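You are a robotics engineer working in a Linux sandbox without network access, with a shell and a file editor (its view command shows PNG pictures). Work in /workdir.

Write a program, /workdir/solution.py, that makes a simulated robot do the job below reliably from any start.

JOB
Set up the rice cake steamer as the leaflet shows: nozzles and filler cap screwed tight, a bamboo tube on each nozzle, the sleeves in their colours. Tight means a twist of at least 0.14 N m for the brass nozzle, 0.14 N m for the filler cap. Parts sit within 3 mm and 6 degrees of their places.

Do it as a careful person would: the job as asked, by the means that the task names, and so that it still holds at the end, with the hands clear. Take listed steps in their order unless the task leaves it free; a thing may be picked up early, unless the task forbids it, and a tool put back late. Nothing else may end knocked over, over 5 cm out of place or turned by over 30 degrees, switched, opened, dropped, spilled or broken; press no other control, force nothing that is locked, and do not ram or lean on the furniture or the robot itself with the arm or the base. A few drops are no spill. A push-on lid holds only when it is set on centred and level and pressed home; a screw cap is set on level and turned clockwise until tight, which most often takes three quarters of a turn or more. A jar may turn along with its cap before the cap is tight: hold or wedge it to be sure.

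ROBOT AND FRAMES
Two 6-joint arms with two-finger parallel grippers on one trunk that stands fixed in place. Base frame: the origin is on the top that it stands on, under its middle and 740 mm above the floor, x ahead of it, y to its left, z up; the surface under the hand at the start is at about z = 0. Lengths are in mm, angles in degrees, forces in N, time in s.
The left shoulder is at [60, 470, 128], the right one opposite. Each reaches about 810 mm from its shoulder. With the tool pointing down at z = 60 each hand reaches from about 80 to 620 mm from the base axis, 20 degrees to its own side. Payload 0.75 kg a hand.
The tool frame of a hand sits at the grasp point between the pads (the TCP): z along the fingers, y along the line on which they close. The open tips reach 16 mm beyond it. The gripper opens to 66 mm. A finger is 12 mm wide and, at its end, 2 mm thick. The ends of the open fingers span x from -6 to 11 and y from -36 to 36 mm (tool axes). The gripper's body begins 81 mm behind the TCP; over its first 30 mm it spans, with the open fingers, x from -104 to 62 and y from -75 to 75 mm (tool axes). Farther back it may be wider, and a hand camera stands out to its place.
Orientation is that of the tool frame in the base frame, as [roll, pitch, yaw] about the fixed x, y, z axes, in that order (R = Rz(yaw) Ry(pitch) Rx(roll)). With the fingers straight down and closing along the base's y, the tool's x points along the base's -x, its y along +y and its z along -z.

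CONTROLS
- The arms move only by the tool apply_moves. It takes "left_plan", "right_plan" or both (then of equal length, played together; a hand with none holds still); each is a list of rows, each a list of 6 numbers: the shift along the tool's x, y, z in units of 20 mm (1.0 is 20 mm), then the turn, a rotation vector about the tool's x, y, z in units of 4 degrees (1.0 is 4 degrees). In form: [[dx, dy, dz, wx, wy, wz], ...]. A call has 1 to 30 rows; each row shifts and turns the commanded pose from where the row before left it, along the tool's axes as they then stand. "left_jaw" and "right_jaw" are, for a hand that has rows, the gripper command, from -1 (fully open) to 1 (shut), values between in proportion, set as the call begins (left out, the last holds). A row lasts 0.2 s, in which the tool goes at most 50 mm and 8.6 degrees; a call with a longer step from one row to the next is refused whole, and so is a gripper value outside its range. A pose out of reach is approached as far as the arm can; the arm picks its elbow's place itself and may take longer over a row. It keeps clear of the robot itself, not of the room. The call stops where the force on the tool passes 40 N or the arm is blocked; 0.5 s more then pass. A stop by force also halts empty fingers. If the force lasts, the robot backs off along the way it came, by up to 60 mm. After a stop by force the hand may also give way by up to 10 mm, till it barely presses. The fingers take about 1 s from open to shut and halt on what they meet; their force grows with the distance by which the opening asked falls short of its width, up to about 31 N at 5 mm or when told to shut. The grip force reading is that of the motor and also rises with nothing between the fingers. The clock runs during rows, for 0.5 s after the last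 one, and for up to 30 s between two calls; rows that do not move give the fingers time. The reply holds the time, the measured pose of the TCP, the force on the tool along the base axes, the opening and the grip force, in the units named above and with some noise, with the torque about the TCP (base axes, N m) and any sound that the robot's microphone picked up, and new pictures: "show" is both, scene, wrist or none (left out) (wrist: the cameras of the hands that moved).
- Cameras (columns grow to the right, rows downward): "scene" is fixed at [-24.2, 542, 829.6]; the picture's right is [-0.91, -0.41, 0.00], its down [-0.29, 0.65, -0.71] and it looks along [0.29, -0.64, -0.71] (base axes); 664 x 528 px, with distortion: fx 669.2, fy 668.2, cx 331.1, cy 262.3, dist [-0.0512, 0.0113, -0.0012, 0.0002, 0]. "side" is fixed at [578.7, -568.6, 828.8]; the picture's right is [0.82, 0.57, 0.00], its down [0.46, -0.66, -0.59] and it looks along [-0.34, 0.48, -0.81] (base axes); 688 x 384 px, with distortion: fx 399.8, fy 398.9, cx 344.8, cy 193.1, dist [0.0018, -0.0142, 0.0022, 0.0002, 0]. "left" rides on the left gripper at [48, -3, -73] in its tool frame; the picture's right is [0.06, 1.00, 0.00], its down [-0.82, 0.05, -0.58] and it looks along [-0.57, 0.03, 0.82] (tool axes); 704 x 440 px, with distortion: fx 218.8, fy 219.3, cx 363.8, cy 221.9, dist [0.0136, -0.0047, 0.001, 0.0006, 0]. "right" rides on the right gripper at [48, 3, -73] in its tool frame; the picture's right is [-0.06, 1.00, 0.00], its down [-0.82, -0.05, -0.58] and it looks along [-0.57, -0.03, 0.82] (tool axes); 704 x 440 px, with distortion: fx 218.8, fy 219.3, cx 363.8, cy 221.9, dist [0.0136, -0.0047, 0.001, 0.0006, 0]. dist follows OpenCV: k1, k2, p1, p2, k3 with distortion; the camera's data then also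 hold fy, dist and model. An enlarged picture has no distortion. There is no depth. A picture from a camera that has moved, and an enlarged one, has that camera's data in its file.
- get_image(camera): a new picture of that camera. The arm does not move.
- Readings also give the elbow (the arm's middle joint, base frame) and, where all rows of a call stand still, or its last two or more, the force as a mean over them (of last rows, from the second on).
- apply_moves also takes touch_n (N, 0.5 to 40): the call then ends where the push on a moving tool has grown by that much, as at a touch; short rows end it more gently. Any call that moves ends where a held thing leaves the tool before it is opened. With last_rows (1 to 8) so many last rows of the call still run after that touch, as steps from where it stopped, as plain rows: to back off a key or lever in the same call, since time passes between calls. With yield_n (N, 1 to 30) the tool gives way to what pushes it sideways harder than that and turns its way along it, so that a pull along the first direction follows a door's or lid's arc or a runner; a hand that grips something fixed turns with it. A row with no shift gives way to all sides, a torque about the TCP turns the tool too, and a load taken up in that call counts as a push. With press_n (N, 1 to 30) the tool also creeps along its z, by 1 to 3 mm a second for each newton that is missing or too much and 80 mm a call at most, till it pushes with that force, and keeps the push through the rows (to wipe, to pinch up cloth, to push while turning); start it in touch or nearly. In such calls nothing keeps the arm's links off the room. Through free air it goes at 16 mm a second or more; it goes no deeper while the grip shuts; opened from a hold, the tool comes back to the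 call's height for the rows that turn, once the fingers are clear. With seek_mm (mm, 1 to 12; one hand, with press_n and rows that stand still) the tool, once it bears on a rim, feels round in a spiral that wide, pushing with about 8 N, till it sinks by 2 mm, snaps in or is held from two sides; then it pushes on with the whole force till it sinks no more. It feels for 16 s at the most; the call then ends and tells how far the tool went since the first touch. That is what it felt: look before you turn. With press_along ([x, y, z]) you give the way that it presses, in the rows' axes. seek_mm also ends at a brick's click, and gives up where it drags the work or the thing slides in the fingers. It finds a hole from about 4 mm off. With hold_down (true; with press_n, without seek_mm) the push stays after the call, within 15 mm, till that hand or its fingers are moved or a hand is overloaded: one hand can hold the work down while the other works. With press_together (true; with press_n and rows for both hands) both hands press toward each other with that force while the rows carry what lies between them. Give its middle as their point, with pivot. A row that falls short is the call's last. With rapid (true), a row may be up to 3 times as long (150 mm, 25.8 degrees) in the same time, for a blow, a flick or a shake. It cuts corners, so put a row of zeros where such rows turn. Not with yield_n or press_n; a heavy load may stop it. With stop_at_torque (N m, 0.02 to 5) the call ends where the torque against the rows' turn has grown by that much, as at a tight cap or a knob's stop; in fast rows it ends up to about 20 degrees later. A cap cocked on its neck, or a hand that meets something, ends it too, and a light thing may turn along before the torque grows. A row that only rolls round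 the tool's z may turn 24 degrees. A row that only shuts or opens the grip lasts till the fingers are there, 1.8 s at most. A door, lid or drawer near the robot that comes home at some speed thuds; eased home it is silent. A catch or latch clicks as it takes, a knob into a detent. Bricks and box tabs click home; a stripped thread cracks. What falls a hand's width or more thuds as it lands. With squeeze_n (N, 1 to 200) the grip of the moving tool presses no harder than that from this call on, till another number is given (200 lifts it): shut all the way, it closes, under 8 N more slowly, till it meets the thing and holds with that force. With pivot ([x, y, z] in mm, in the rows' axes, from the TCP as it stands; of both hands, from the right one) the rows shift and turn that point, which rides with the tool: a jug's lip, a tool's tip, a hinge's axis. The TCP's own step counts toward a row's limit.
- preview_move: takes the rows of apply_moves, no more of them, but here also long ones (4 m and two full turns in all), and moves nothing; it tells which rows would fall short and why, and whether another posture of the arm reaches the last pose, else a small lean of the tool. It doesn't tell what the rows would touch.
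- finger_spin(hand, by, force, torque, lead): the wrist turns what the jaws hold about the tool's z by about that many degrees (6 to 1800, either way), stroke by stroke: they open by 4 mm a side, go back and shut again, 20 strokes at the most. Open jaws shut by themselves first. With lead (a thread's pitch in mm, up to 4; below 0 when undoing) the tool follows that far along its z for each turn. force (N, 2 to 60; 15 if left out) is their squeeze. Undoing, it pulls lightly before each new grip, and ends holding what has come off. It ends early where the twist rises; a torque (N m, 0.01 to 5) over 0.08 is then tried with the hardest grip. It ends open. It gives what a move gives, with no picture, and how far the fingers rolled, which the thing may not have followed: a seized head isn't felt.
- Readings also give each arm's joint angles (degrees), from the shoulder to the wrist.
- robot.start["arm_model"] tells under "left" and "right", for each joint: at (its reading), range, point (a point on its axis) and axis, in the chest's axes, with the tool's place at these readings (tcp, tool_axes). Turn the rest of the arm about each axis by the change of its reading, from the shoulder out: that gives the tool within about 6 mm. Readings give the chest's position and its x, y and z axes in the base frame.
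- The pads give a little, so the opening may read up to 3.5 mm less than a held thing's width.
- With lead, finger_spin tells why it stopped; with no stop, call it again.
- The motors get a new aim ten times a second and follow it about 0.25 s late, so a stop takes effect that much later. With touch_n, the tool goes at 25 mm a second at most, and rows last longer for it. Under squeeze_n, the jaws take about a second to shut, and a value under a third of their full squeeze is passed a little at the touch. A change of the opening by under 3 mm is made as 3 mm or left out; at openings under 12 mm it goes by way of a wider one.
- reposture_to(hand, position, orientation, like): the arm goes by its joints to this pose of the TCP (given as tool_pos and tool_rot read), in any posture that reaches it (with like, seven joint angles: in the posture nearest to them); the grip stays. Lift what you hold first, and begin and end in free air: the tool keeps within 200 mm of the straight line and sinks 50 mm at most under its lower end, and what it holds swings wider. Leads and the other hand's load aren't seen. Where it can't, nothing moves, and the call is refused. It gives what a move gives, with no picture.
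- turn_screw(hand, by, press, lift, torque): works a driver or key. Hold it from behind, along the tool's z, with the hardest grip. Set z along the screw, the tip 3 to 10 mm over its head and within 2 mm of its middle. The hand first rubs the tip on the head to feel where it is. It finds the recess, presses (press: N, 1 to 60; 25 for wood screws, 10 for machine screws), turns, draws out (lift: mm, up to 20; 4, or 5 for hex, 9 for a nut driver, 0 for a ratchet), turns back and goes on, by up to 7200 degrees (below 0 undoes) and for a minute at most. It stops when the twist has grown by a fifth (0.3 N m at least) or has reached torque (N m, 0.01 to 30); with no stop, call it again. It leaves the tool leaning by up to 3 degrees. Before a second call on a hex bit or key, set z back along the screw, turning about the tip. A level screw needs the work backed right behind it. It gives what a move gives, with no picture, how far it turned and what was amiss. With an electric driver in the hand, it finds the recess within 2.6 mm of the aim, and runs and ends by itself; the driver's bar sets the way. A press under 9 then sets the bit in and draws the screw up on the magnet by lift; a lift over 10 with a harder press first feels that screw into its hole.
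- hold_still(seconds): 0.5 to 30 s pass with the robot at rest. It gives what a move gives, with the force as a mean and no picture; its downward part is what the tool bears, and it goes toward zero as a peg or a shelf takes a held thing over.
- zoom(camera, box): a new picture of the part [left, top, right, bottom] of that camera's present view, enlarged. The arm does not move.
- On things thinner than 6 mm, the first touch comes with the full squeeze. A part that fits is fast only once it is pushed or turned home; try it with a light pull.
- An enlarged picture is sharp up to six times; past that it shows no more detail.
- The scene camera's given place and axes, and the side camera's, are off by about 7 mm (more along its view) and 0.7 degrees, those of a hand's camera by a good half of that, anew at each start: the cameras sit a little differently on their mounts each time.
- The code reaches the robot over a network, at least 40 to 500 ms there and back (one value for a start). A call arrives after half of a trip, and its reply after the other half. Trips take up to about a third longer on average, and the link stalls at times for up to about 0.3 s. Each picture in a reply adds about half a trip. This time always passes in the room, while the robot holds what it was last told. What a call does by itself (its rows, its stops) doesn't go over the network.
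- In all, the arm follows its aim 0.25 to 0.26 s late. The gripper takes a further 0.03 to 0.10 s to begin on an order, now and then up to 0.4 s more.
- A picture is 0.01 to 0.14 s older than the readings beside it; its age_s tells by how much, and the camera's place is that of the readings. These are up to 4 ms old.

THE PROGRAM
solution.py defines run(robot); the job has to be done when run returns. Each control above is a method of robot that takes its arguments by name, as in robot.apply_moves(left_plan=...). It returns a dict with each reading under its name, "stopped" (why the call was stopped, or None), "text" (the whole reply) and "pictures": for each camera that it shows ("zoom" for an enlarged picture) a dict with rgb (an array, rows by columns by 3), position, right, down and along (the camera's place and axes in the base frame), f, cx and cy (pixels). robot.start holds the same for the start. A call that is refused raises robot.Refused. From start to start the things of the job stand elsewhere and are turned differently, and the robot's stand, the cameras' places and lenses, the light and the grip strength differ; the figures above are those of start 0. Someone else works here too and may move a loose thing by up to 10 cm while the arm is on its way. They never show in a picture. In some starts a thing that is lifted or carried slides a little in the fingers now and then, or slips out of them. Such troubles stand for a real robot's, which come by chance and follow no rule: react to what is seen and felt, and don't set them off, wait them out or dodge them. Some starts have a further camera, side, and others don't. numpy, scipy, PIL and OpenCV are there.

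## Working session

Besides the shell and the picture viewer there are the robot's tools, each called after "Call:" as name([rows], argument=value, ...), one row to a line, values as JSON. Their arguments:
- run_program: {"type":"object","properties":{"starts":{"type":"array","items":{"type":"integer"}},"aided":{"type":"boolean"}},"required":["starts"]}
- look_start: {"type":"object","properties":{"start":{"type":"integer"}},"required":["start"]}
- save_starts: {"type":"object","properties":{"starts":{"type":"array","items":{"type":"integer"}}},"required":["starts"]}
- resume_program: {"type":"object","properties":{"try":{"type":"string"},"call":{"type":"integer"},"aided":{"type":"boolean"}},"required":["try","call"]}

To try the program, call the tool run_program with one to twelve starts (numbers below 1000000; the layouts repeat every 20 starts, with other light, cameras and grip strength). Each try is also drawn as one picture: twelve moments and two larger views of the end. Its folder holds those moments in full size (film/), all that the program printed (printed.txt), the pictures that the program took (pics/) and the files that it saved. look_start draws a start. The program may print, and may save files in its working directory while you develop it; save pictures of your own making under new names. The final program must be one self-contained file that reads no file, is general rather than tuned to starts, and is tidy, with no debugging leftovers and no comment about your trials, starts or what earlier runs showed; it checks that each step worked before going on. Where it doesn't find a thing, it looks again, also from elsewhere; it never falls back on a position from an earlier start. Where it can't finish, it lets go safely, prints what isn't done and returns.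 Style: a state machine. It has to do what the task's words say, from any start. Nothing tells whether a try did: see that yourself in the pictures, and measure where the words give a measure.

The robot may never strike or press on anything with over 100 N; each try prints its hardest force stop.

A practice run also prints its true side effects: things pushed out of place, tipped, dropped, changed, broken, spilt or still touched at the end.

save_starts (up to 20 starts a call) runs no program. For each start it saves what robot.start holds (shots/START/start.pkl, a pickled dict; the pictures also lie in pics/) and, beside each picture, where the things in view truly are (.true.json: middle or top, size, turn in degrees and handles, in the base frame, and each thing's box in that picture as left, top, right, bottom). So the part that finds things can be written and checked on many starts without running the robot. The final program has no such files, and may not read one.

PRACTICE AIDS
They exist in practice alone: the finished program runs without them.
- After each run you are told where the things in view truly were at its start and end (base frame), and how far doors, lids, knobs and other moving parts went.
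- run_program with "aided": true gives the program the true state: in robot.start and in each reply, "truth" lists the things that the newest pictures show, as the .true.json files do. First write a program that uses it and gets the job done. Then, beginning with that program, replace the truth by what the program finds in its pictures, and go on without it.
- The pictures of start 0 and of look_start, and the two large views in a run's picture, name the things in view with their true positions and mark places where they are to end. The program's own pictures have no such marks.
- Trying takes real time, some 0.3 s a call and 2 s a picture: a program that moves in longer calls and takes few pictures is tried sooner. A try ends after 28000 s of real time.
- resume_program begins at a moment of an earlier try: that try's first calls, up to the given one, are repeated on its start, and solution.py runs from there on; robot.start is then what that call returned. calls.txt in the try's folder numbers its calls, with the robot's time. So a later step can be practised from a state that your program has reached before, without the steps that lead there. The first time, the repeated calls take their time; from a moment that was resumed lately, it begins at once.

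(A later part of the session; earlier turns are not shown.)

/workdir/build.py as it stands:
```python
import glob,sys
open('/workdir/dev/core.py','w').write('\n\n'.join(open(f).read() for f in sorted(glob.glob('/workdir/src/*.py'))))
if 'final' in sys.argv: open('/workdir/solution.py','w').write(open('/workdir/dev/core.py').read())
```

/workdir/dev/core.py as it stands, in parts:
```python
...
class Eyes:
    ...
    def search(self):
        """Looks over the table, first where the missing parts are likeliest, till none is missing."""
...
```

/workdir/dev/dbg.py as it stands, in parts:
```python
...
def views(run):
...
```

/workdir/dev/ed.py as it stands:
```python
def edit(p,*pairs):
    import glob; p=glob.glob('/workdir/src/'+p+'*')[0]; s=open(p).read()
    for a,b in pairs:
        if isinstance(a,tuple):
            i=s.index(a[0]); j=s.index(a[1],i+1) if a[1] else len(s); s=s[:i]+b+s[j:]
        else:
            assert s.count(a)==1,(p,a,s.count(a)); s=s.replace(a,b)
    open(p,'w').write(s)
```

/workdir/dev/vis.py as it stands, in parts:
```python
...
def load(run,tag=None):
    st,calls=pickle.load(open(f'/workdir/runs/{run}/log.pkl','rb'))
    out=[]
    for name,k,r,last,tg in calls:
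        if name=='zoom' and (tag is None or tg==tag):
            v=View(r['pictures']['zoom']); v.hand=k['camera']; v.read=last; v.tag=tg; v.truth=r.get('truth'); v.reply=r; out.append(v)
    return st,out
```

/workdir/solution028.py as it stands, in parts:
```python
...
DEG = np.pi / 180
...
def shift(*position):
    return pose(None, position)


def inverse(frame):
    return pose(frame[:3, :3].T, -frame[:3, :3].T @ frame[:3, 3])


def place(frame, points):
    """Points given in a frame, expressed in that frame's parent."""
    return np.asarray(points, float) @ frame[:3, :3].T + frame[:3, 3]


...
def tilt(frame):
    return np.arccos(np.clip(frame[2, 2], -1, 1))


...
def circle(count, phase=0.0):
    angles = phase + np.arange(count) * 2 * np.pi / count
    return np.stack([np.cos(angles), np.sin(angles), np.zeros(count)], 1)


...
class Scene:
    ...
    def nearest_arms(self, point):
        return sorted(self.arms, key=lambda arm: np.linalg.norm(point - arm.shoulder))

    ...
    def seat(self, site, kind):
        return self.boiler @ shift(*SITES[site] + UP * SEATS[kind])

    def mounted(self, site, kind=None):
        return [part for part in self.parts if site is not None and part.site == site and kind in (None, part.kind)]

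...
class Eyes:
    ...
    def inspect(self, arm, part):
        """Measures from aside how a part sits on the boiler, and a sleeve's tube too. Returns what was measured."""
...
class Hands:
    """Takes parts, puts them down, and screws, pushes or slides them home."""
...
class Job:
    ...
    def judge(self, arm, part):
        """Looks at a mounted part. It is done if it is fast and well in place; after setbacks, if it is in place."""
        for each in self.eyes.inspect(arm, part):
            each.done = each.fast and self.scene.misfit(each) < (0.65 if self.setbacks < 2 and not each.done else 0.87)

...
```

View /workdir/runs/028_start733/film.png

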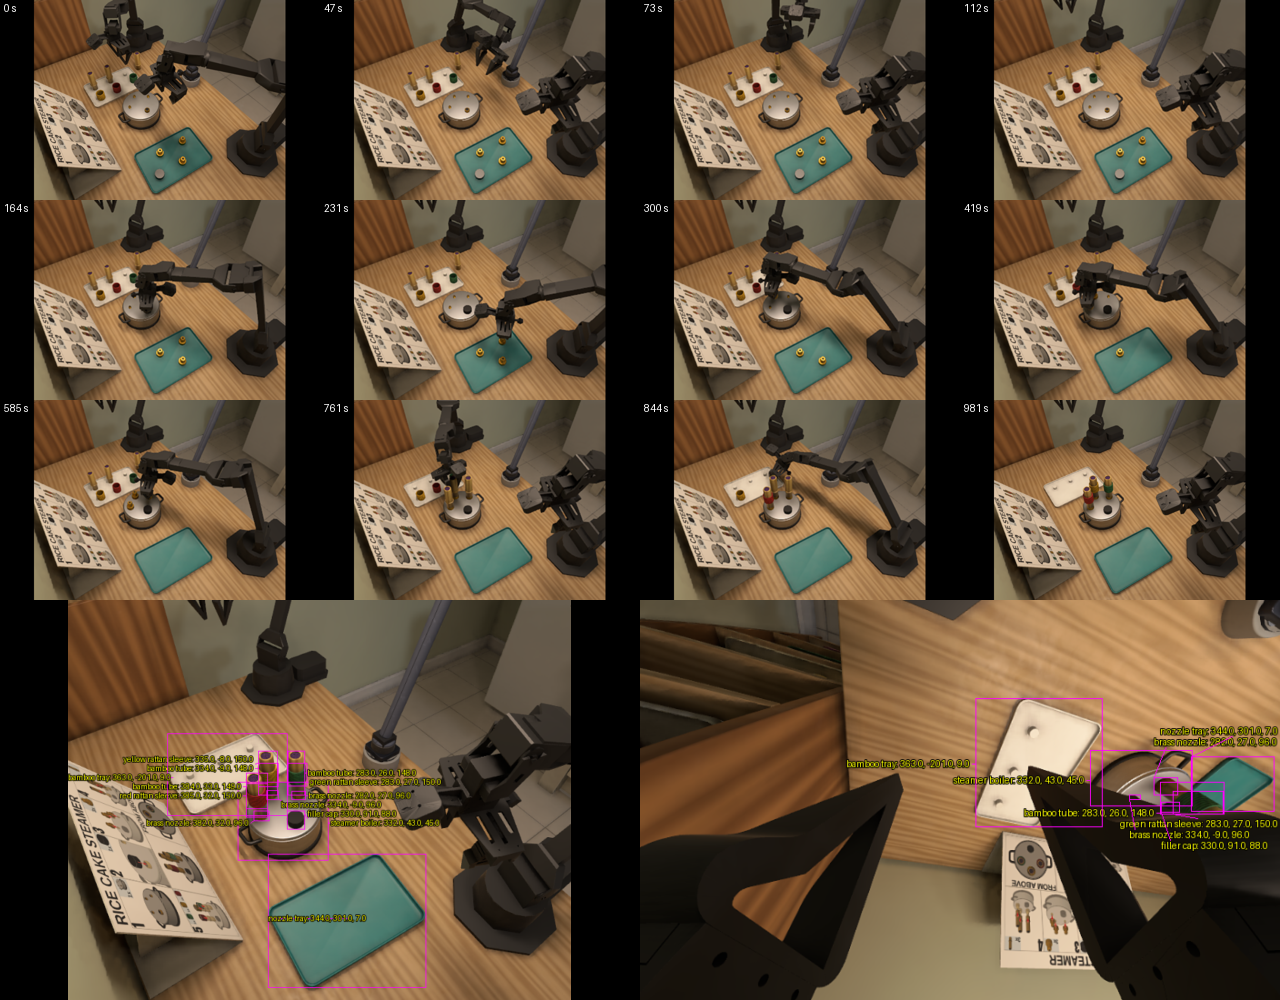

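```bash
cd /workdir; ls runs/028_start733/film; ls runs/028_start733/pics | wc -l; ls runs/028_start733/pics | tail -4
```

```text
00_0s.png
01_47s.png
02_73s.png
03_112s.png
04_164s.png
05_231s.png
06_300s.png
07_419s.png
08_585s.png
09_761s.png
10_844s.png
11_981s.png
264
653_zoom.json
653_zoom.png
655_zoom.json
655_zoom.png
```

```bash
cd /workdir; for f in $(grep -l "> straighten" runs/02[3-7]*/log.txt); do echo == $f; grep "MISFIT the tube\|> straighten" $f | grep -B1 -A1 "> straighten" | cut -c1-100; done | head -50
```

```text
(no output)
```

```bash
cd /workdir/dev; python3 - <<'E'
from dbg import *
V=pickle.load(open('/workdir/runs/027_start613/views.pkl','rb'))
print([t for t in V[-2].truth if 'tube' in t['name'] or 'boiler' in t['name']][:2])
E
python3 - <<'E'
import json,glob
f=sorted(glob.glob('/workdir/shots/0/pics/*.true.json'))[0]; print(open(f).read()[:600])
E
```

```text
[{'name': 'steamer boiler', 'centre': [334.0, 43.0, 45.0], 'size': [232.0, 176.0, 89.0], 'yaw': -176.0, 'tilt': 0, 'foot_top_z': [0.0, 89.0]}, {'name': 'bamboo tube', 'centre': [338.0, -9.0, 148.0], 'size': [36.0, 36.0, 110.0], 'yaw': 60.0, 'tilt': 0, 'foot_top_z': [93.0, 203.0]}]
{"time_s": 0.0, "things": [{"name": "steamer boiler", "centre": [351.0, -104.0, 45.0], "size": [232.0, 176.0, 89.0], "yaw": -89.0, "tilt": 0, "foot_top_z": [0.0, 89.0], "box": [-8, -13, 107, 135]}, {"name": "bamboo tube", "centre": [61.0, -337.0, 55.0], "size": [36.0, 36.0, 110.0], "yaw": -66.0, "tilt": 0, "foot_top_z": [0.0, 110.0]}, {"name": "red rattan sleeve", "centre": [360.0, -304.0, 24.0], "size": [41.0, 41.0, 40.0], "yaw": -95.0, "tilt": 0, "foot_top_z": [4.0, 44.0]}, {"name": "bamboo tube", "centre": [353.0, -384.0, 59.0], "size": [36.0, 36.0, 110.0], "yaw": -95.0, "tilt": 0, "foot_to
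```

```bash
cd /workdir; cat > dev/ms.py <<'E'
import sys,glob,re,numpy as np
np.set_printoptions(precision=2,suppress=True,linewidth=200)
vec=lambda s,k:np.array(re.search(k+r' \[([^\]]*)\]',s)[1].split(),float)
D={'tube':[],'sleeve':[]}; Z={'tube':[],'sleeve':[]}; rel=[]
for run in sorted(glob.glob('/workdir/runs/%s_*'%sys.argv[1])):
    H={}
    for l in open(run+'/log.txt'):
        m=re.search(r'MISFIT the (?:\w+ )?(tube|sleeve) (\d)',l)
        if m: H.setdefault(m.groups(),[]).append(vec(l,'off'))
    for (k,s),h in H.items():
        D[k].append(h[-1]-h[-2]); Z[k]+=[h[-1][2],h[-2][2]]
        if k=='sleeve': rel.append(h[-1]-H['tube',s][-1])
for k in D: d=np.array(D[k]); print(k,'check-review rms',np.sqrt((d**2).mean(0)),'max',abs(d).max(0),'z mean %.2f sd %.2f max %.1f'%(np.mean(Z[k]),np.std(Z[k]),max(Z[k])))
print('sleeve-tube lateral',np.sort(np.hypot(*np.array(rel)[:,:2].T)).round(1))
E
python3 dev/ms.py 027
```

```text
tube check-review rms [0.31 0.32 0.67] max [0.7 1.  1.6] z mean 0.48 sd 0.60 max 2.1
sleeve check-review rms [0.38 0.44 0.92] max [1.  1.3 2.2] z mean -0.18 sd 0.73 max 1.7
sleeve-tube lateral [0.  0.1 0.1 0.2 0.2 0.2 0.2 0.2 0.2 0.2 0.2 0.3 0.3 0.3 0.3 0.3 0.3 0.4 0.4 0.4 0.4 0.4 0.4 0.4 0.5 0.5 0.5 0.5 0.5 0.6 0.6 0.7 0.7 0.8 0.8 0.8]
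```

```bash
cd /workdir/dev && python3 - <<'E'
from ed import edit
edit('50',("    unseen: int = 0 ","    corrections: int = 0        # how often it was taken hold of again there\n    unseen: int = 0 "),
(("    def misfit(self, part):","    def boiler_body"),'''    def offset(self, part):
        """How far the middle of a mounted part is from its place, along the boiler's axes."""
        return place(inverse(self.seat(part.site, part.kind)), part.middle) - part.centre

    def misfit(self, part):
        """How far a mounted part is aside, too high or askew, as a share of what is allowed."""
        x, y, z = self.offset(part)
        return max(np.linalg.norm([x, y, max(z, 0)]) / 3, tilt(inverse(self.boiler) @ part.pose) / (6 * DEG))

'''))
edit('80',("MOST_SETBACKS = 12 ","MOST_ASIDE = 1.1            # for the middle of a tube under its sleeve, which has some play of its own\nMOST_SETBACKS = 12 "),
(("    def judge(self, arm, part):","    def get_bearings"),'''    def judge(self, site, arm=None):
        """Looks at what is uppermost at a site. It is done if it is fast and in place, at first with a wide margin."""
        scene = self.scene
        top = max(scene.mounted(site), key=lambda part: part.seat)
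        parts = self.eyes.inspect(arm or scene.nearest_arms(top.middle)[0], top)
        strict = sum(part.corrections for part in parts) < 2 and not all(part.done for part in parts)
        for part in parts:
            leaning = strict and part is not top and np.hypot(*scene.offset(part)[:2]) > MOST_ASIDE
            part.done = part.fast and not leaning and scene.misfit(part) < (0.65 if strict else 0.87)

'''),
("        self.judge(self.scene.nearest_arms(part.middle)[0], part)\n        if part.done:\n            return self.choose\n",
 "        self.judge(part.site)\n        if part.done:\n            return self.choose\n        part.corrections += 1\n"),
("        self.judge(self.move.arm, self.move.part)\n","        self.judge(self.move.site, self.move.arm)\n"),
("            part = max(self.scene.mounted(site), key=lambda part: part.seat)\n            self.judge(self.scene.nearest_arms(part.middle)[0], part)\n","            self.judge(site)\n"))
E
cat >> dbg.py <<'E'

def skew(robot):
    """Practice only: leaves the sleeves pushed aside, to exercise the straightening."""
    rng=np.random.default_rng(int(abs(robot.start['left_tool_pos'][0]*1000))); old=Hands.slide; seen=set()
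    def slide(self,arm,part,seat):
        if part not in seen: seen.add(part); seat=shift(*circle(1,rng.uniform(0,7))[0]*rng.uniform(2,3.2))@seat
        return old(self,arm,part,seat)
    Hands.slide=slide
E
cd ..; python3 build.py; grep -n '.\{121,\}' src/*.py; printf "import sys; sys.path.insert(0,'/workdir/dev')\nfrom dbg import *\ndef run(robot):\n    skew(robot); drive(robot)\n" > solution.py
```

```text
(no output)
```

Call:
run_program(starts=[813,807,803,816], aided=true)

```text
start 813: the program ran to its end; ended at 1059 s after 618 calls; force stops 0; side effects: none; picture: runs/029_start813/film.png
truly, at the start (base frame, mm): steamer boiler middle [334.0, 40.0, 45.0], turned -176.0 degrees; bamboo tube middle [181.0, -251.0, 55.0], turned 72.0 degrees; red rattan sleeve middle [363.0, -161.0, 24.0], turned -90.0 degrees; bamboo tube middle [363.0, -241.0, 59.0], turned -90.0 degrees; yellow rattan sleeve middle [453.0, -161.0, 24.0], turned -90.0 degrees; bamboo tube middle [453.0, -241.0, 59.0], turned -90.0 degrees; green rattan sleeve middle [256.0, -174.0, 24.0], turned 21.0 degrees; brass nozzle middle [271.0, 267.0, 22.0], turned -95.0 degrees; brass nozzle middle [327.0, 337.0, 22.0], turned -95.0 degrees; brass nozzle middle [381.0, 258.0, 22.0], turned -95.0 degrees; filler cap middle [432.0, 329.0, 14.0], turned -95.0 degrees; nozzle tray middle [344.0, 301.0, 7.0], turned -95.0 degrees; bamboo tray middle [363.0, -201.0, 9.0], turned -90.0 degrees; rice cake steamer leaflet middle [640.0, 19.0, 133.0], turned -90.0 degrees
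truly, at the end (base frame, mm): steamer boiler middle [335.0, 43.0, 45.0], turned -175.0 degrees; bamboo tube middle [339.0, -9.0, 149.0], turned 61.0 degrees; red rattan sleeve middle [386.0, 35.0, 150.0], turned -130.0 degrees; bamboo tube middle [386.0, 34.0, 149.0], turned -86.0 degrees; yellow rattan sleeve middle [339.0, -8.0, 150.0], turned -40.0 degrees; bamboo tube middle [286.0, 25.0, 149.0], turned -70.0 degrees; green rattan sleeve middle [286.0, 24.0, 150.0], turned 24.0 degrees; brass nozzle middle [386.0, 34.0, 96.0], turned 55.0 degrees; brass nozzle middle [339.0, -9.0, 96.0], turned 32.0 degrees; brass nozzle middle [286.0, 25.0, 96.0], turned 22.0 degrees; filler cap middle [330.0, 91.0, 88.0], turned 20.0 degrees; nozzle tray middle [345.0, 301.0, 7.0], turned -95.0 degrees; bamboo tray middle [362.0, -201.0, 9.0], turned -90.0 degrees
Setback: the red sleeve is not home
Setback: the green sleeve is not home
Setback: the yellow sleeve is not home
The steamer is set up: least twist read 0.27 N m, worst misfit 62% of what is allowed.
cpu 73

start 807: the program ran to its end; ended at 1392 s after 751 calls; force stops 0; side effects: none; picture: runs/029_start807/film.png
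truly, at the start (base frame, mm): steamer boiler middle [382.0, -54.0, 45.0], turned -87.0 degrees; bamboo tube middle [296.0, -293.0, 59.0], turned 175.0 degrees; red rattan sleeve middle [358.0, -257.0, 24.0], turned -89.0 degrees; bamboo tube middle [359.0, -337.0, 59.0], turned -89.0 degrees; yellow rattan sleeve middle [448.0, -256.0, 24.0], turned -89.0 degrees; bamboo tube middle [449.0, -336.0, 59.0], turned -89.0 degrees; green rattan sleeve middle [182.0, -331.0, 20.0], turned -130.0 degrees; brass nozzle middle [263.0, 171.0, 22.0], turned -98.0 degrees; brass nozzle middle [322.0, 239.0, 22.0], turned -98.0 degrees; brass nozzle middle [372.0, 156.0, 22.0], turned -98.0 degrees; filler cap middle [427.0, 224.0, 14.0], turned -98.0 degrees; nozzle tray middle [338.0, 201.0, 7.0], turned -98.0 degrees; bamboo tray middle [358.0, -297.0, 9.0], turned -89.0 degrees; rice cake steamer leaflet middle [630.0, -6.0, 133.0], turned -87.0 degrees
truly, at the end (base frame, mm): steamer boiler middle [361.0, -81.0, 45.0], turned -81.0 degrees; bamboo tube middle [368.0, -28.0, 148.0], turned -134.0 degrees; red rattan sleeve middle [368.0, -28.0, 150.0], turned -140.0 degrees; bamboo tube middle [412.0, -73.0, 148.0], turned -38.0 degrees; yellow rattan sleeve middle [413.0, -73.0, 150.0], turned -65.0 degrees; bamboo tube middle [383.0, -129.0, 148.0], turned -70.0 degrees; green rattan sleeve middle [383.0, -130.0, 150.0], turned -168.0 degrees; brass nozzle middle [383.0, -128.0, 96.0], turned -20.0 degrees; brass nozzle middle [367.0, -29.0, 96.0], turned -73.0 degrees; brass nozzle middle [413.0, -72.0, 96.0], turned 117.0 degrees; filler cap middle [314.0, -88.0, 88.0], turned 13.0 degrees; bamboo tray middle [359.0, -297.0, 9.0], turned -89.0 degrees; nozzle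 tray middle [338.0, 201.0, 7.0], turned -98.0 degrees; soy sauce cruet middle [400.0, 730.0, 171.0], turned -90.0 degrees
Setback: the right arm stopped in row 8 (right hand): the held thing left the tool
Setback: the right arm stopped in row 5 (right hand): the held thing left the tool
Setback: the right arm stopped in row 3 (right hand): the held thing left the tool
The steamer is set up: least twist read 0.27 N m, worst misfit 47% of what is allowed.
cpu 112

start 803: the program ran to its end; ended at 1164 s after 613 calls; force stops 1, the hardest at 40 N; side effects: none; picture: runs/029_start803/film.png
truly, at the start (base frame, mm): steamer boiler middle [248.0, -5.0, 45.0], turned -92.0 degrees; bamboo tube middle [198.0, -281.0, 59.0], turned -129.0 degrees; red rattan sleeve middle [255.0, -213.0, 24.0], turned -88.0 degrees; bamboo tube middle [257.0, -293.0, 59.0], turned -88.0 degrees; yellow rattan sleeve middle [345.0, -210.0, 24.0], turned -88.0 degrees; bamboo tube middle [347.0, -290.0, 59.0], turned -88.0 degrees; green rattan sleeve middle [56.0, -234.0, 20.0], turned 63.0 degrees; brass nozzle middle [168.0, 209.0, 22.0], turned -95.0 degrees; brass nozzle middle [224.0, 280.0, 22.0], turned -95.0 degrees; brass nozzle middle [277.0, 200.0, 22.0], turned -95.0 degrees; filler cap middle [329.0, 270.0, 14.0], turned -95.0 degrees; rice cake steamer leaflet middle [531.0, 23.0, 133.0], turned -93.0 degrees; bamboo tray middle [256.0, -253.0, 9.0], turned -88.0 degrees; nozzle tray middle [241.0, 243.0, 7.0], turned -95.0 degrees
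truly, at the end (base frame, mm): steamer boiler middle [246.0, -1.0, 45.0], turned -93.0 degrees; bamboo tube middle [298.0, -4.0, 149.0], turned -34.0 degrees; red rattan sleeve middle [263.0, 47.0, 150.0], turned -62.0 degrees; bamboo tube middle [258.0, -52.0, 148.0], turned -89.0 degrees; yellow rattan sleeve middle [299.0, -4.0, 150.0], turned -63.0 degrees; bamboo tube middle [263.0, 48.0, 148.0], turned -50.0 degrees; green rattan sleeve middle [258.0, -53.0, 150.0], turned 30.0 degrees; brass nozzle middle [257.0, -52.0, 96.0], turned 55.0 degrees; brass nozzle middle [298.0, -4.0, 96.0], turned 44.0 degrees; brass nozzle middle [263.0, 48.0, 96.0], turned 26.0 degrees; filler cap middle [199.0, 1.0, 88.0], turned -1.0 degrees; bamboo tray middle [256.0, -253.0, 9.0], turned -88.0 degrees; nozzle tray middle [241.0, 243.0, 7.0], turned -95.0 degrees
Setback: the cap is not where it was
Setback: the tube is not home
Setback: the tube is not home
The steamer is set up: least twist read 0.27 N m, worst misfit 84% of what is allowed.
cpu 73

start 816: the program ran to its end; ended at 1095 s after 626 calls; force stops 0; side effects: none; picture: runs/029_start816/film.png
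truly, at the start (base frame, mm): steamer boiler middle [258.0, -13.0, 45.0], turned -174.0 degrees; bamboo tube middle [-57.0, -195.0, 55.0], turned -155.0 degrees; red rattan sleeve middle [253.0, -208.0, 24.0], turned -88.0 degrees; bamboo tube middle [256.0, -288.0, 59.0], turned -88.0 degrees; yellow rattan sleeve middle [343.0, -205.0, 24.0], turned -88.0 degrees; bamboo tube middle [346.0, -285.0, 59.0], turned -88.0 degrees; green rattan sleeve middle [170.0, -286.0, 24.0], turned 0.0 degrees; brass nozzle middle [163.0, 200.0, 22.0], turned -103.0 degrees; brass nozzle middle [228.0, 262.0, 22.0], turned -103.0 degrees; brass nozzle middle [270.0, 175.0, 22.0], turned -103.0 degrees; filler cap middle [331.0, 238.0, 14.0], turned -103.0 degrees; bamboo tray middle [255.0, -248.0, 9.0], turned -88.0 degrees; nozzle tray middle [240.0, 223.0, 7.0], turned -103.0 degrees; rice cake steamer leaflet middle [539.0, -48.0, 133.0], turned -92.0 degrees
truly, at the end (base frame, mm): steamer boiler middle [259.0, -5.0, 45.0], turned -171.0 degrees; bamboo tube middle [311.0, -12.0, 148.0], turned 155.0 degrees; red rattan sleeve middle [310.0, -13.0, 150.0], turned -79.0 degrees; bamboo tube middle [212.0, -26.0, 148.0], turned -52.0 degrees; yellow rattan sleeve middle [267.0, -57.0, 150.0], turned -35.0 degrees; bamboo tube middle [267.0, -57.0, 148.0], turned -33.0 degrees; green rattan sleeve middle [212.0, -27.0, 150.0], turned 83.0 degrees; brass nozzle middle [267.0, -57.0, 96.0], turned 55.0 degrees; brass nozzle middle [212.0, -26.0, 96.0], turned 17.0 degrees; brass nozzle middle [311.0, -11.0, 96.0], turned 31.0 degrees; filler cap middle [252.0, 42.0, 88.0], turned 27.0 degrees; bamboo tray middle [255.0, -248.0, 9.0], turned -88.0 degrees; nozzle tray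 middle [240.0, 223.0, 7.0], turned -103.0 degrees
Setback: the yellow sleeve is not home
The steamer is set up: least twist read 0.28 N m, worst misfit 58% of what is allowed.
cpu 71
```

```bash
cd /workdir; cp solution028.py solution.py; for s in 813 803 816; do echo == $s; grep "MISFIT the tube\|MISFIT the .* sleeve\|> straighten\|> slide\|> review" runs/029_start$s/log.txt | sed -n '4,60p' | sed 's/MISFIT the //; s/  */ /g' | cut -c1-70 | awk '/sleeve [0-9]/{printf "   |%s\n",$0; next} /^ tube/{printf "%s",$0; next} {print}'; done
```

```text
== 813
 > slide #472 t823 right sleeve:red
   | red sleeve 0 0.73 off [-1.6 1.2 1. ] tilt 1.7
   | red sleeve 0 0.98 off [-2.5 1.6 -0.3] tilt 2.8
 > straighten #492 t860 left tube
 tube 0 0.44 off [-0.4 -0.1 1.3] tilt 0.4   | red sleeve 0 0.29 off [-0.9 0.1 -0.3] tilt 0.5
 > slide #520 t903 left sleeve:green
   | green sleeve 2 0.66 off [1.7 0. 1.1] tilt 1.5
   | green sleeve 2 0.71 off [1.9 0.4 0.9] tilt 2.6
 > straighten #539 t931 left tube
 tube 2 0.51 off [-0.1 0.5 1.5] tilt 0.5   | green sleeve 2 0.35 off [0.3 0.4 0.9] tilt 0.5
 > slide #575 t989 right sleeve:yellow
   | yellow sleeve 1 0.77 off [-1.7 -0.1 1.5] tilt 1.5
   | yellow sleeve 1 0.86 off [-2. -0.4 1.6] tilt 1.2
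 > straighten #596 t1019 right tube
 tube 1 0.55 off [-0.1 -0.5 1.6] tilt 0.5   | yellow sleeve 1 0.58 off [-0.5 -0.6 1.6] tilt 0.6
> review #606 t1032
 tube 0 0.26 off [-0.2 -0.1 0.7] tilt 0.1   | red sleeve 0 0.19 off [-0.6 0. -0.6] tilt 0.4
 tube 1 0.40 off [-0.4 -0.7 0.9] tilt 0.7   | yellow sleeve 1 0.62 off [-1.1 -1.3 0.7] tilt 1.2
 tube 2 0.41 off [-0.2 0.1 1.2] tilt 0.4   | green sleeve 2 0.26 off [ 0.1 -0.1 0.8] tilt 0.4
   | green sleeve 2 0.26 off [ 0.1 -0.1 0.8] tilt 0.4
   | red sleeve 0 0.19 off [-0.6 0. -0.6] tilt 0.4
 tube 0 0.26 off [-0.2 -0.1 0.7] tilt 0.1   | yellow sleeve 1 0.62 off [-1.1 -1.3 0.7] tilt 1.2
 tube 2 0.41 off [-0.2 0.1 1.2] tilt 0.4 tube 1 0.40 off [-0.4 -0.7 0.9] tilt 0.7== 803
 > slide #495 t953 right sleeve:red
 tube 0 0.22 off [ 0.1 -0.6 0. ] tilt 0.6   | red sleeve 0 0.45 off [ 0.4 -1.3 -1.1] tilt 0.7
 > slide #533 t1020 right sleeve:yellow
   | yellow sleeve 1 0.58 off [0.9 0.9 1.2] tilt 1.5
   | yellow sleeve 1 0.59 off [1. 1.2 0.8] tilt 2.0
 > straighten #553 t1053 right tube
 tube 1 0.46 off [-0.2 -0.7 1.1] tilt 0.6   | yellow sleeve 1 0.32 off [ 0.2 -0.6 0.7] tilt 0.8
 > slide #588 t1112 right sleeve:green
   | green sleeve 2 0.66 off [ 1.9 -0.5 0.4] tilt 0.8
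 tube 2 0.53 off [ 0.6 -0.3 1.5] tilt 0.5   | green sleeve 2 0.62 off [ 1. -0.6 1.5] tilt 0.8
> review #601 t1132
 tube 0 0.37 off [-0.1 -0.3 1.1] tilt 0.6   | red sleeve 0 0.38 off [-0.1 -0.8 0.7] tilt 1.1
 tube 1 0.51 off [-0.3 -0. 1.5] tilt 0.4   | yellow sleeve 1 0.84 off [-0.6 0.1 2.4] tilt 0.3
 tube 2 0.72 off [ 0.5 -0.5 2. ] tilt 0.5   | green sleeve 2 0.75 off [ 0.9 -0.8 1.9] tilt 0.7
   | yellow sleeve 1 0.84 off [-0.6 0.1 2.4] tilt 0.3
   | red sleeve 0 0.38 off [-0.1 -0.8 0.7] tilt 1.1
 tube 1 0.51 off [-0.3 -0. 1.5] tilt 0.4 tube 2 0.72 off [ 0.5 -0.5 2. ] tilt 0.5   | green sleeve 2 0.75 off [ 0.9 -0.8 1.9] tilt 0.7
 tube 0 0.37 off [-0.1 -0.3 1.1] tilt 0.6== 816
 > slide #510 t911 right sleeve:red
 tube 0 0.55 off [ 0.5 -0.8 1.3] tilt 1.0   | red sleeve 0 0.37 off [ 0.6 -0.9 -0.1] tilt 1.0
 > slide #548 t970 right sleeve:green
 tube 2 0.39 off [-0.2 0.4 1.1] tilt 0.3   | green sleeve 2 0.15 off [0.3 0.3 0.2] tilt 0.7
 > slide #586 t1031 right sleeve:yellow
 tube 1 0.82 off [0.6 0.8 2.3] tilt 0.8   | yellow sleeve 1 0.76 off [1.1 1.7 1.1] tilt 1.2
 tube 1 0.81 off [0.6 0.9 2.2] tilt 0.9   | yellow sleeve 1 0.77 off [1.1 1.8 1. ] tilt 0.9
 > straighten #606 t1064 right tube
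 tube 1 0.54 off [-0.7 -0.6 1.3] tilt 0.7   | yellow sleeve 1 0.35 off [-0.3 -0.5 0.9] tilt 0.5
> review #616 t1076
 tube 0 0.27 off [ 0.5 -0.6 0.3] tilt 0.7   | red sleeve 0 0.37 off [ 0.8 -0.7 -1.4] tilt 1.2
 tube 1 0.48 off [-0.7 -0.4 1.2] tilt 0.7   | yellow sleeve 1 0.30 off [-0.3 -0.4 0.8] tilt 1.1
 tube 2 0.47 off [ 0.8 -0.1 1.1] tilt 0.3   | green sleeve 2 0.58 off [ 1.7 0. -0.1] tilt 0.5
   | yellow sleeve 1 0.30 off [-0.3 -0.4 0.8] tilt 1.1
   | red sleeve 0 0.37 off [ 0.8 -0.7 -1.4] tilt 1.2
 tube 2 0.47 off [ 0.8 -0.1 1.1] tilt 0.3 tube 0 0.27 off [ 0.5 -0.6 0.3] tilt 0.7   | green sleeve 2 0.58 off [ 1.7 0. -0.1] tilt 0.5
 tube 1 0.48 off [-0.7 -0.4 1.2] tilt 0.7
```

```bash
cd /workdir; grep -n "SETBACK" runs/029_start807/log.txt | cut -c1-140; n=$(grep -n "SETBACK" runs/029_start807/log.txt | head -1 | cut -d: -f1); sed -n "$((n-14)),$((n+8))p" runs/029_start807/log.txt | grep -v KEPT | cut -c1-150
```

```text
223:  SETBACK the right arm stopped in row 8 (right hand): the held thing left the tool #63 t121
613:  SETBACK the right arm stopped in row 5 (right hand): the held thing left the tool #320 t610
805:  SETBACK the right arm stopped in row 3 (right hand): the held thing left the tool #436 t851
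> choose #54 t97
> pull_boiler #54 t97
 > approach #54 t97 right stud
  travel r [394.9  -5.5 133. ] F[-12. -18.  -5.] tw-0.03 o26.1 [55. 43. 38. -2. 91.  7.]
  glide r [396.8  -2.5 103.5] F[15. 21.  3.] tw-0.00 o26.1 miss [0.9 1.6 0.5] rot [ 0.1 -0.2  0.1] 
  > follow #56 t106 right stud
   fit #57 0.84 n36 rot [-0.  0. -0.] d [ 0.  -0.4  0.1] at [396.   -4.5   0.1] tilt 0.0 | steamer boil [-14. -50.   0.] tilt 0
  glide r [395.3  -4.7  90.9] F[14. 22.  2.] tw0.01 o26.1 miss [-0.7 -0.2 -0.6] rot [-0.  -0.  -0.1] 
  glide r [395.7  -4.7  85.6] F[1. 2. 5.] tw-0.02 o26.1 miss [-0.2 -0.2  1.1] rot [ 0.   0.  -0.4] 
  > grasp #59 t110 right stud
   jaws 0 r [395.5  -4.3  85.2] F[2. 3. 7.] tw0.01 o11.0
 > tow #60 t112 right
  glide r [389.1  -6.8  84.9] F[20. 28. -0.] tw0.03 o11.0 miss [ 0.3  6.5 -0.2] rot [ 0.7 -0.7  0.8] 
  glide r [379.6 -14.5  84.6] F[15. 26.  0.] tw0.10 o11.0 miss [-4.5  6.2 -0.5] rot [0.4 0.  1. ] 
  SETBACK the right arm stopped in row 8 (right hand): the held thing left the tool #63 t121
> recover #63 t121
 > withdraw #63 t121 left
 jaws 26.0 r [375.5 -29.3  82.8] F[0. 2. 2.] tw0.02 o26.1
 > withdraw #65 t124 right
  glide r [374.6 -28.1  96.6] F[ 0.  1. -6.] tw-0.01 o26.1 miss [-1.   1.2  1.8] rot [ 0.3 -0.3  0.1] 
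> choose #66 t125
```

```bash
cd /workdir; ls; wc -l src/*.py solution.py
```

```text
__pycache__
build.py
dev
pics
runs
shots
solution.py
solution028.py
src
src027
src028
start0
tile.py
v
   152 src/10_geometry.py
   298 src/20_fit.py
    78 src/30_shapes.py
   277 src/40_arm.py
   240 src/50_scene.py
   322 src/60_eyes.py
   264 src/70_hands.py
   362 src/80_job.py
  1998 solution.py
  3991 total
```

```bash
cd /workdir; cat dev/show.sh; . dev/show.sh; show 029_start807 310 325; echo ------; show 029_start807 428 440
```

```text
show () 
{ 
    awk -v a="$2" -v b="$3" '{ if (match($0,/#[0-9]+/)) n=substr($0,RSTART+1,RLENGTH-1)+0; if (n>=a && n<=b) print }' runs/$1/log.txt | grep -v KEPT | cut -c1-${4:-175}
}
  > sight #311 t596 right nozzle
   fit #312 0.83 n309 rot [ 0.   0.1 -0. ] d [-0.   0.1  0.3] at [365.1 -77.2  77.6] tilt 0.1 | brass nozzle [-3.  1.  0.] tilt 0
  glide r [364.7 -74.8  97.6] F[3. 2. 6.] tw-0.06 o45.5 miss [-0.4  2.4  2.5] rot [ 0.2 -0.2  0.2] 
  glide r [366.7 -76.7  89. ] F[3. 2. 4.] tw0.03 o45.5 miss [1.6 0.4 0.9] rot [ 0.5 -0.4 -0.1] 
  glide r [366.3 -78.   87.3] F[-6. -7.  0.] tw-0.02 o45.5 miss [ 1.2 -0.9 -0.7] rot [-0.1  0.  -0.1] 
  glide r [364.4 -76.6  87.4] F[ 8.  9. -1.] tw-0.03 o45.5 miss [-0.7  0.5 -0.6] rot [-0.1  0.1 -0. ] 
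  > grasp #316 t603 right nozzle
   jaws 0 r [364.3 -76.7  87.7] F[8. 8. 0.] tw0.03 o31.6
 > lift #317 t605 right
  glide r [363.6 -77.3  90.3] F[ 1.  1. -8.] tw-0.00 o31.6 miss [-0.8 -0.6 -1.4] rot [-0.   0.1  0.1] 
  glide r [364.1 -77.3  95.4] F[ 0. -0. -7.] tw-0.04 o31.6 miss [-0.2 -0.6 -2.2] rot [-0.2  0.1  0.1] 
  SETBACK the right arm stopped in row 5 (right hand): the held thing left the tool #320 t610
> recover #320 t610
 > withdraw #320 t610 left
 jaws 0 r [364.  -77.8 105.5] F[-0. -2. -0.] tw-0.01 o20.0
 jaws 46.0 r [363.2 -78.8 105.7] F[-5. -6. -3.] tw0.03 o45.8
 > withdraw #323 t614 right
  glide r [363.5 -78.9 110.6] F[ 0.  1. -8.] tw0.01 o45.8 miss [ 0.3 -0.1 -3.1] rot [-0.1 -0.1  0. ] 
  glide r [362.6 -79.3 133.2] F[ 1.  1. -6.] tw0.01 o45.8 miss [-0.6 -0.6 -2.5] rot [-0.1  0.2 -0. ] 
> choose #325 t618
> find_parts #325 t618
 > search #325 t618
  travel r [204.8 -78.4 338.2] F[ 0.  1. -6.] tw0.03 o65.8 [ 79.  14.  48. -22. 113.  71.]
------
  > sight #428 t838 right nozzle
   fit #429 0.87 n311 rot [0.  0.2 0. ] d [ 0.1 -0.   0.3] at [366.2 -82.1  77.6] tilt 0.2 | brass nozzle [-3.  1.  0.] tilt 0
  glide r [366.9 -83.   95.4] F[1. 2. 5.] tw-0.02 o45.8 miss [ 0.7 -0.9  0.3] rot [-0.2  0.1 -0.6] 
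  glide r [367.3 -82.   88.9] F[2. 2. 4.] tw-0.01 o45.8 miss [1.1 0.1 0.7] rot [ 0.3 -0.3 -0.1] 
  > grasp #431 t843 right nozzle
   jaws 0 r [366.8 -81.8  88.6] F[-5. -6.  2.] tw-0.04 o30.7
 > lift #432 t844 right
  glide r [365.9 -82.7  89.7] F[ 3.  4. -6.] tw-0.00 o30.7 miss [-0.9 -0.9 -2.9] rot [-0.1  0.2  0. ] 
  glide r [365.6 -82.   95.6] F[ 1.  1. -8.] tw0.06 o30.7 miss [-1.3 -0.2 -3. ] rot [-0.2  0.5  0. ] 
  glide r [365.7 -81.9 103. ] F[ 1.  2. -8.] tw-0.00 o30.7 miss [-1.2 -0.2 -3.5] rot [-0.4  0.5  0. ] 
  SETBACK the right arm stopped in row 3 (right hand): the held thing left the tool #436 t851
> recover #436 t851
 > withdraw #436 t851 left
 jaws 0 r [365.4 -83.8 121.9] F[-4. -4. -1.] tw-0.02 o0.0
 jaws 46.0 r [364.9 -82.8 122.1] F[6. 7. 2.] tw-0.04 o46.4
 > withdraw #439 t855 right
  glide r [364.7 -83.3 132.4] F[ 0.  1. -6.] tw-0.03 o46.4 miss [-0.2 -0.5 -1.7] rot [-0.1  0.1  0. ] 
> choose #440 t857
> find_parts #440 t857
 > search #440 t857
  travel r [205.8 -83.9 338.7] F[ 1.  1. -6.] tw0.03 o66.1 [ 79.  13.  50. -22. 113.  71.]
```

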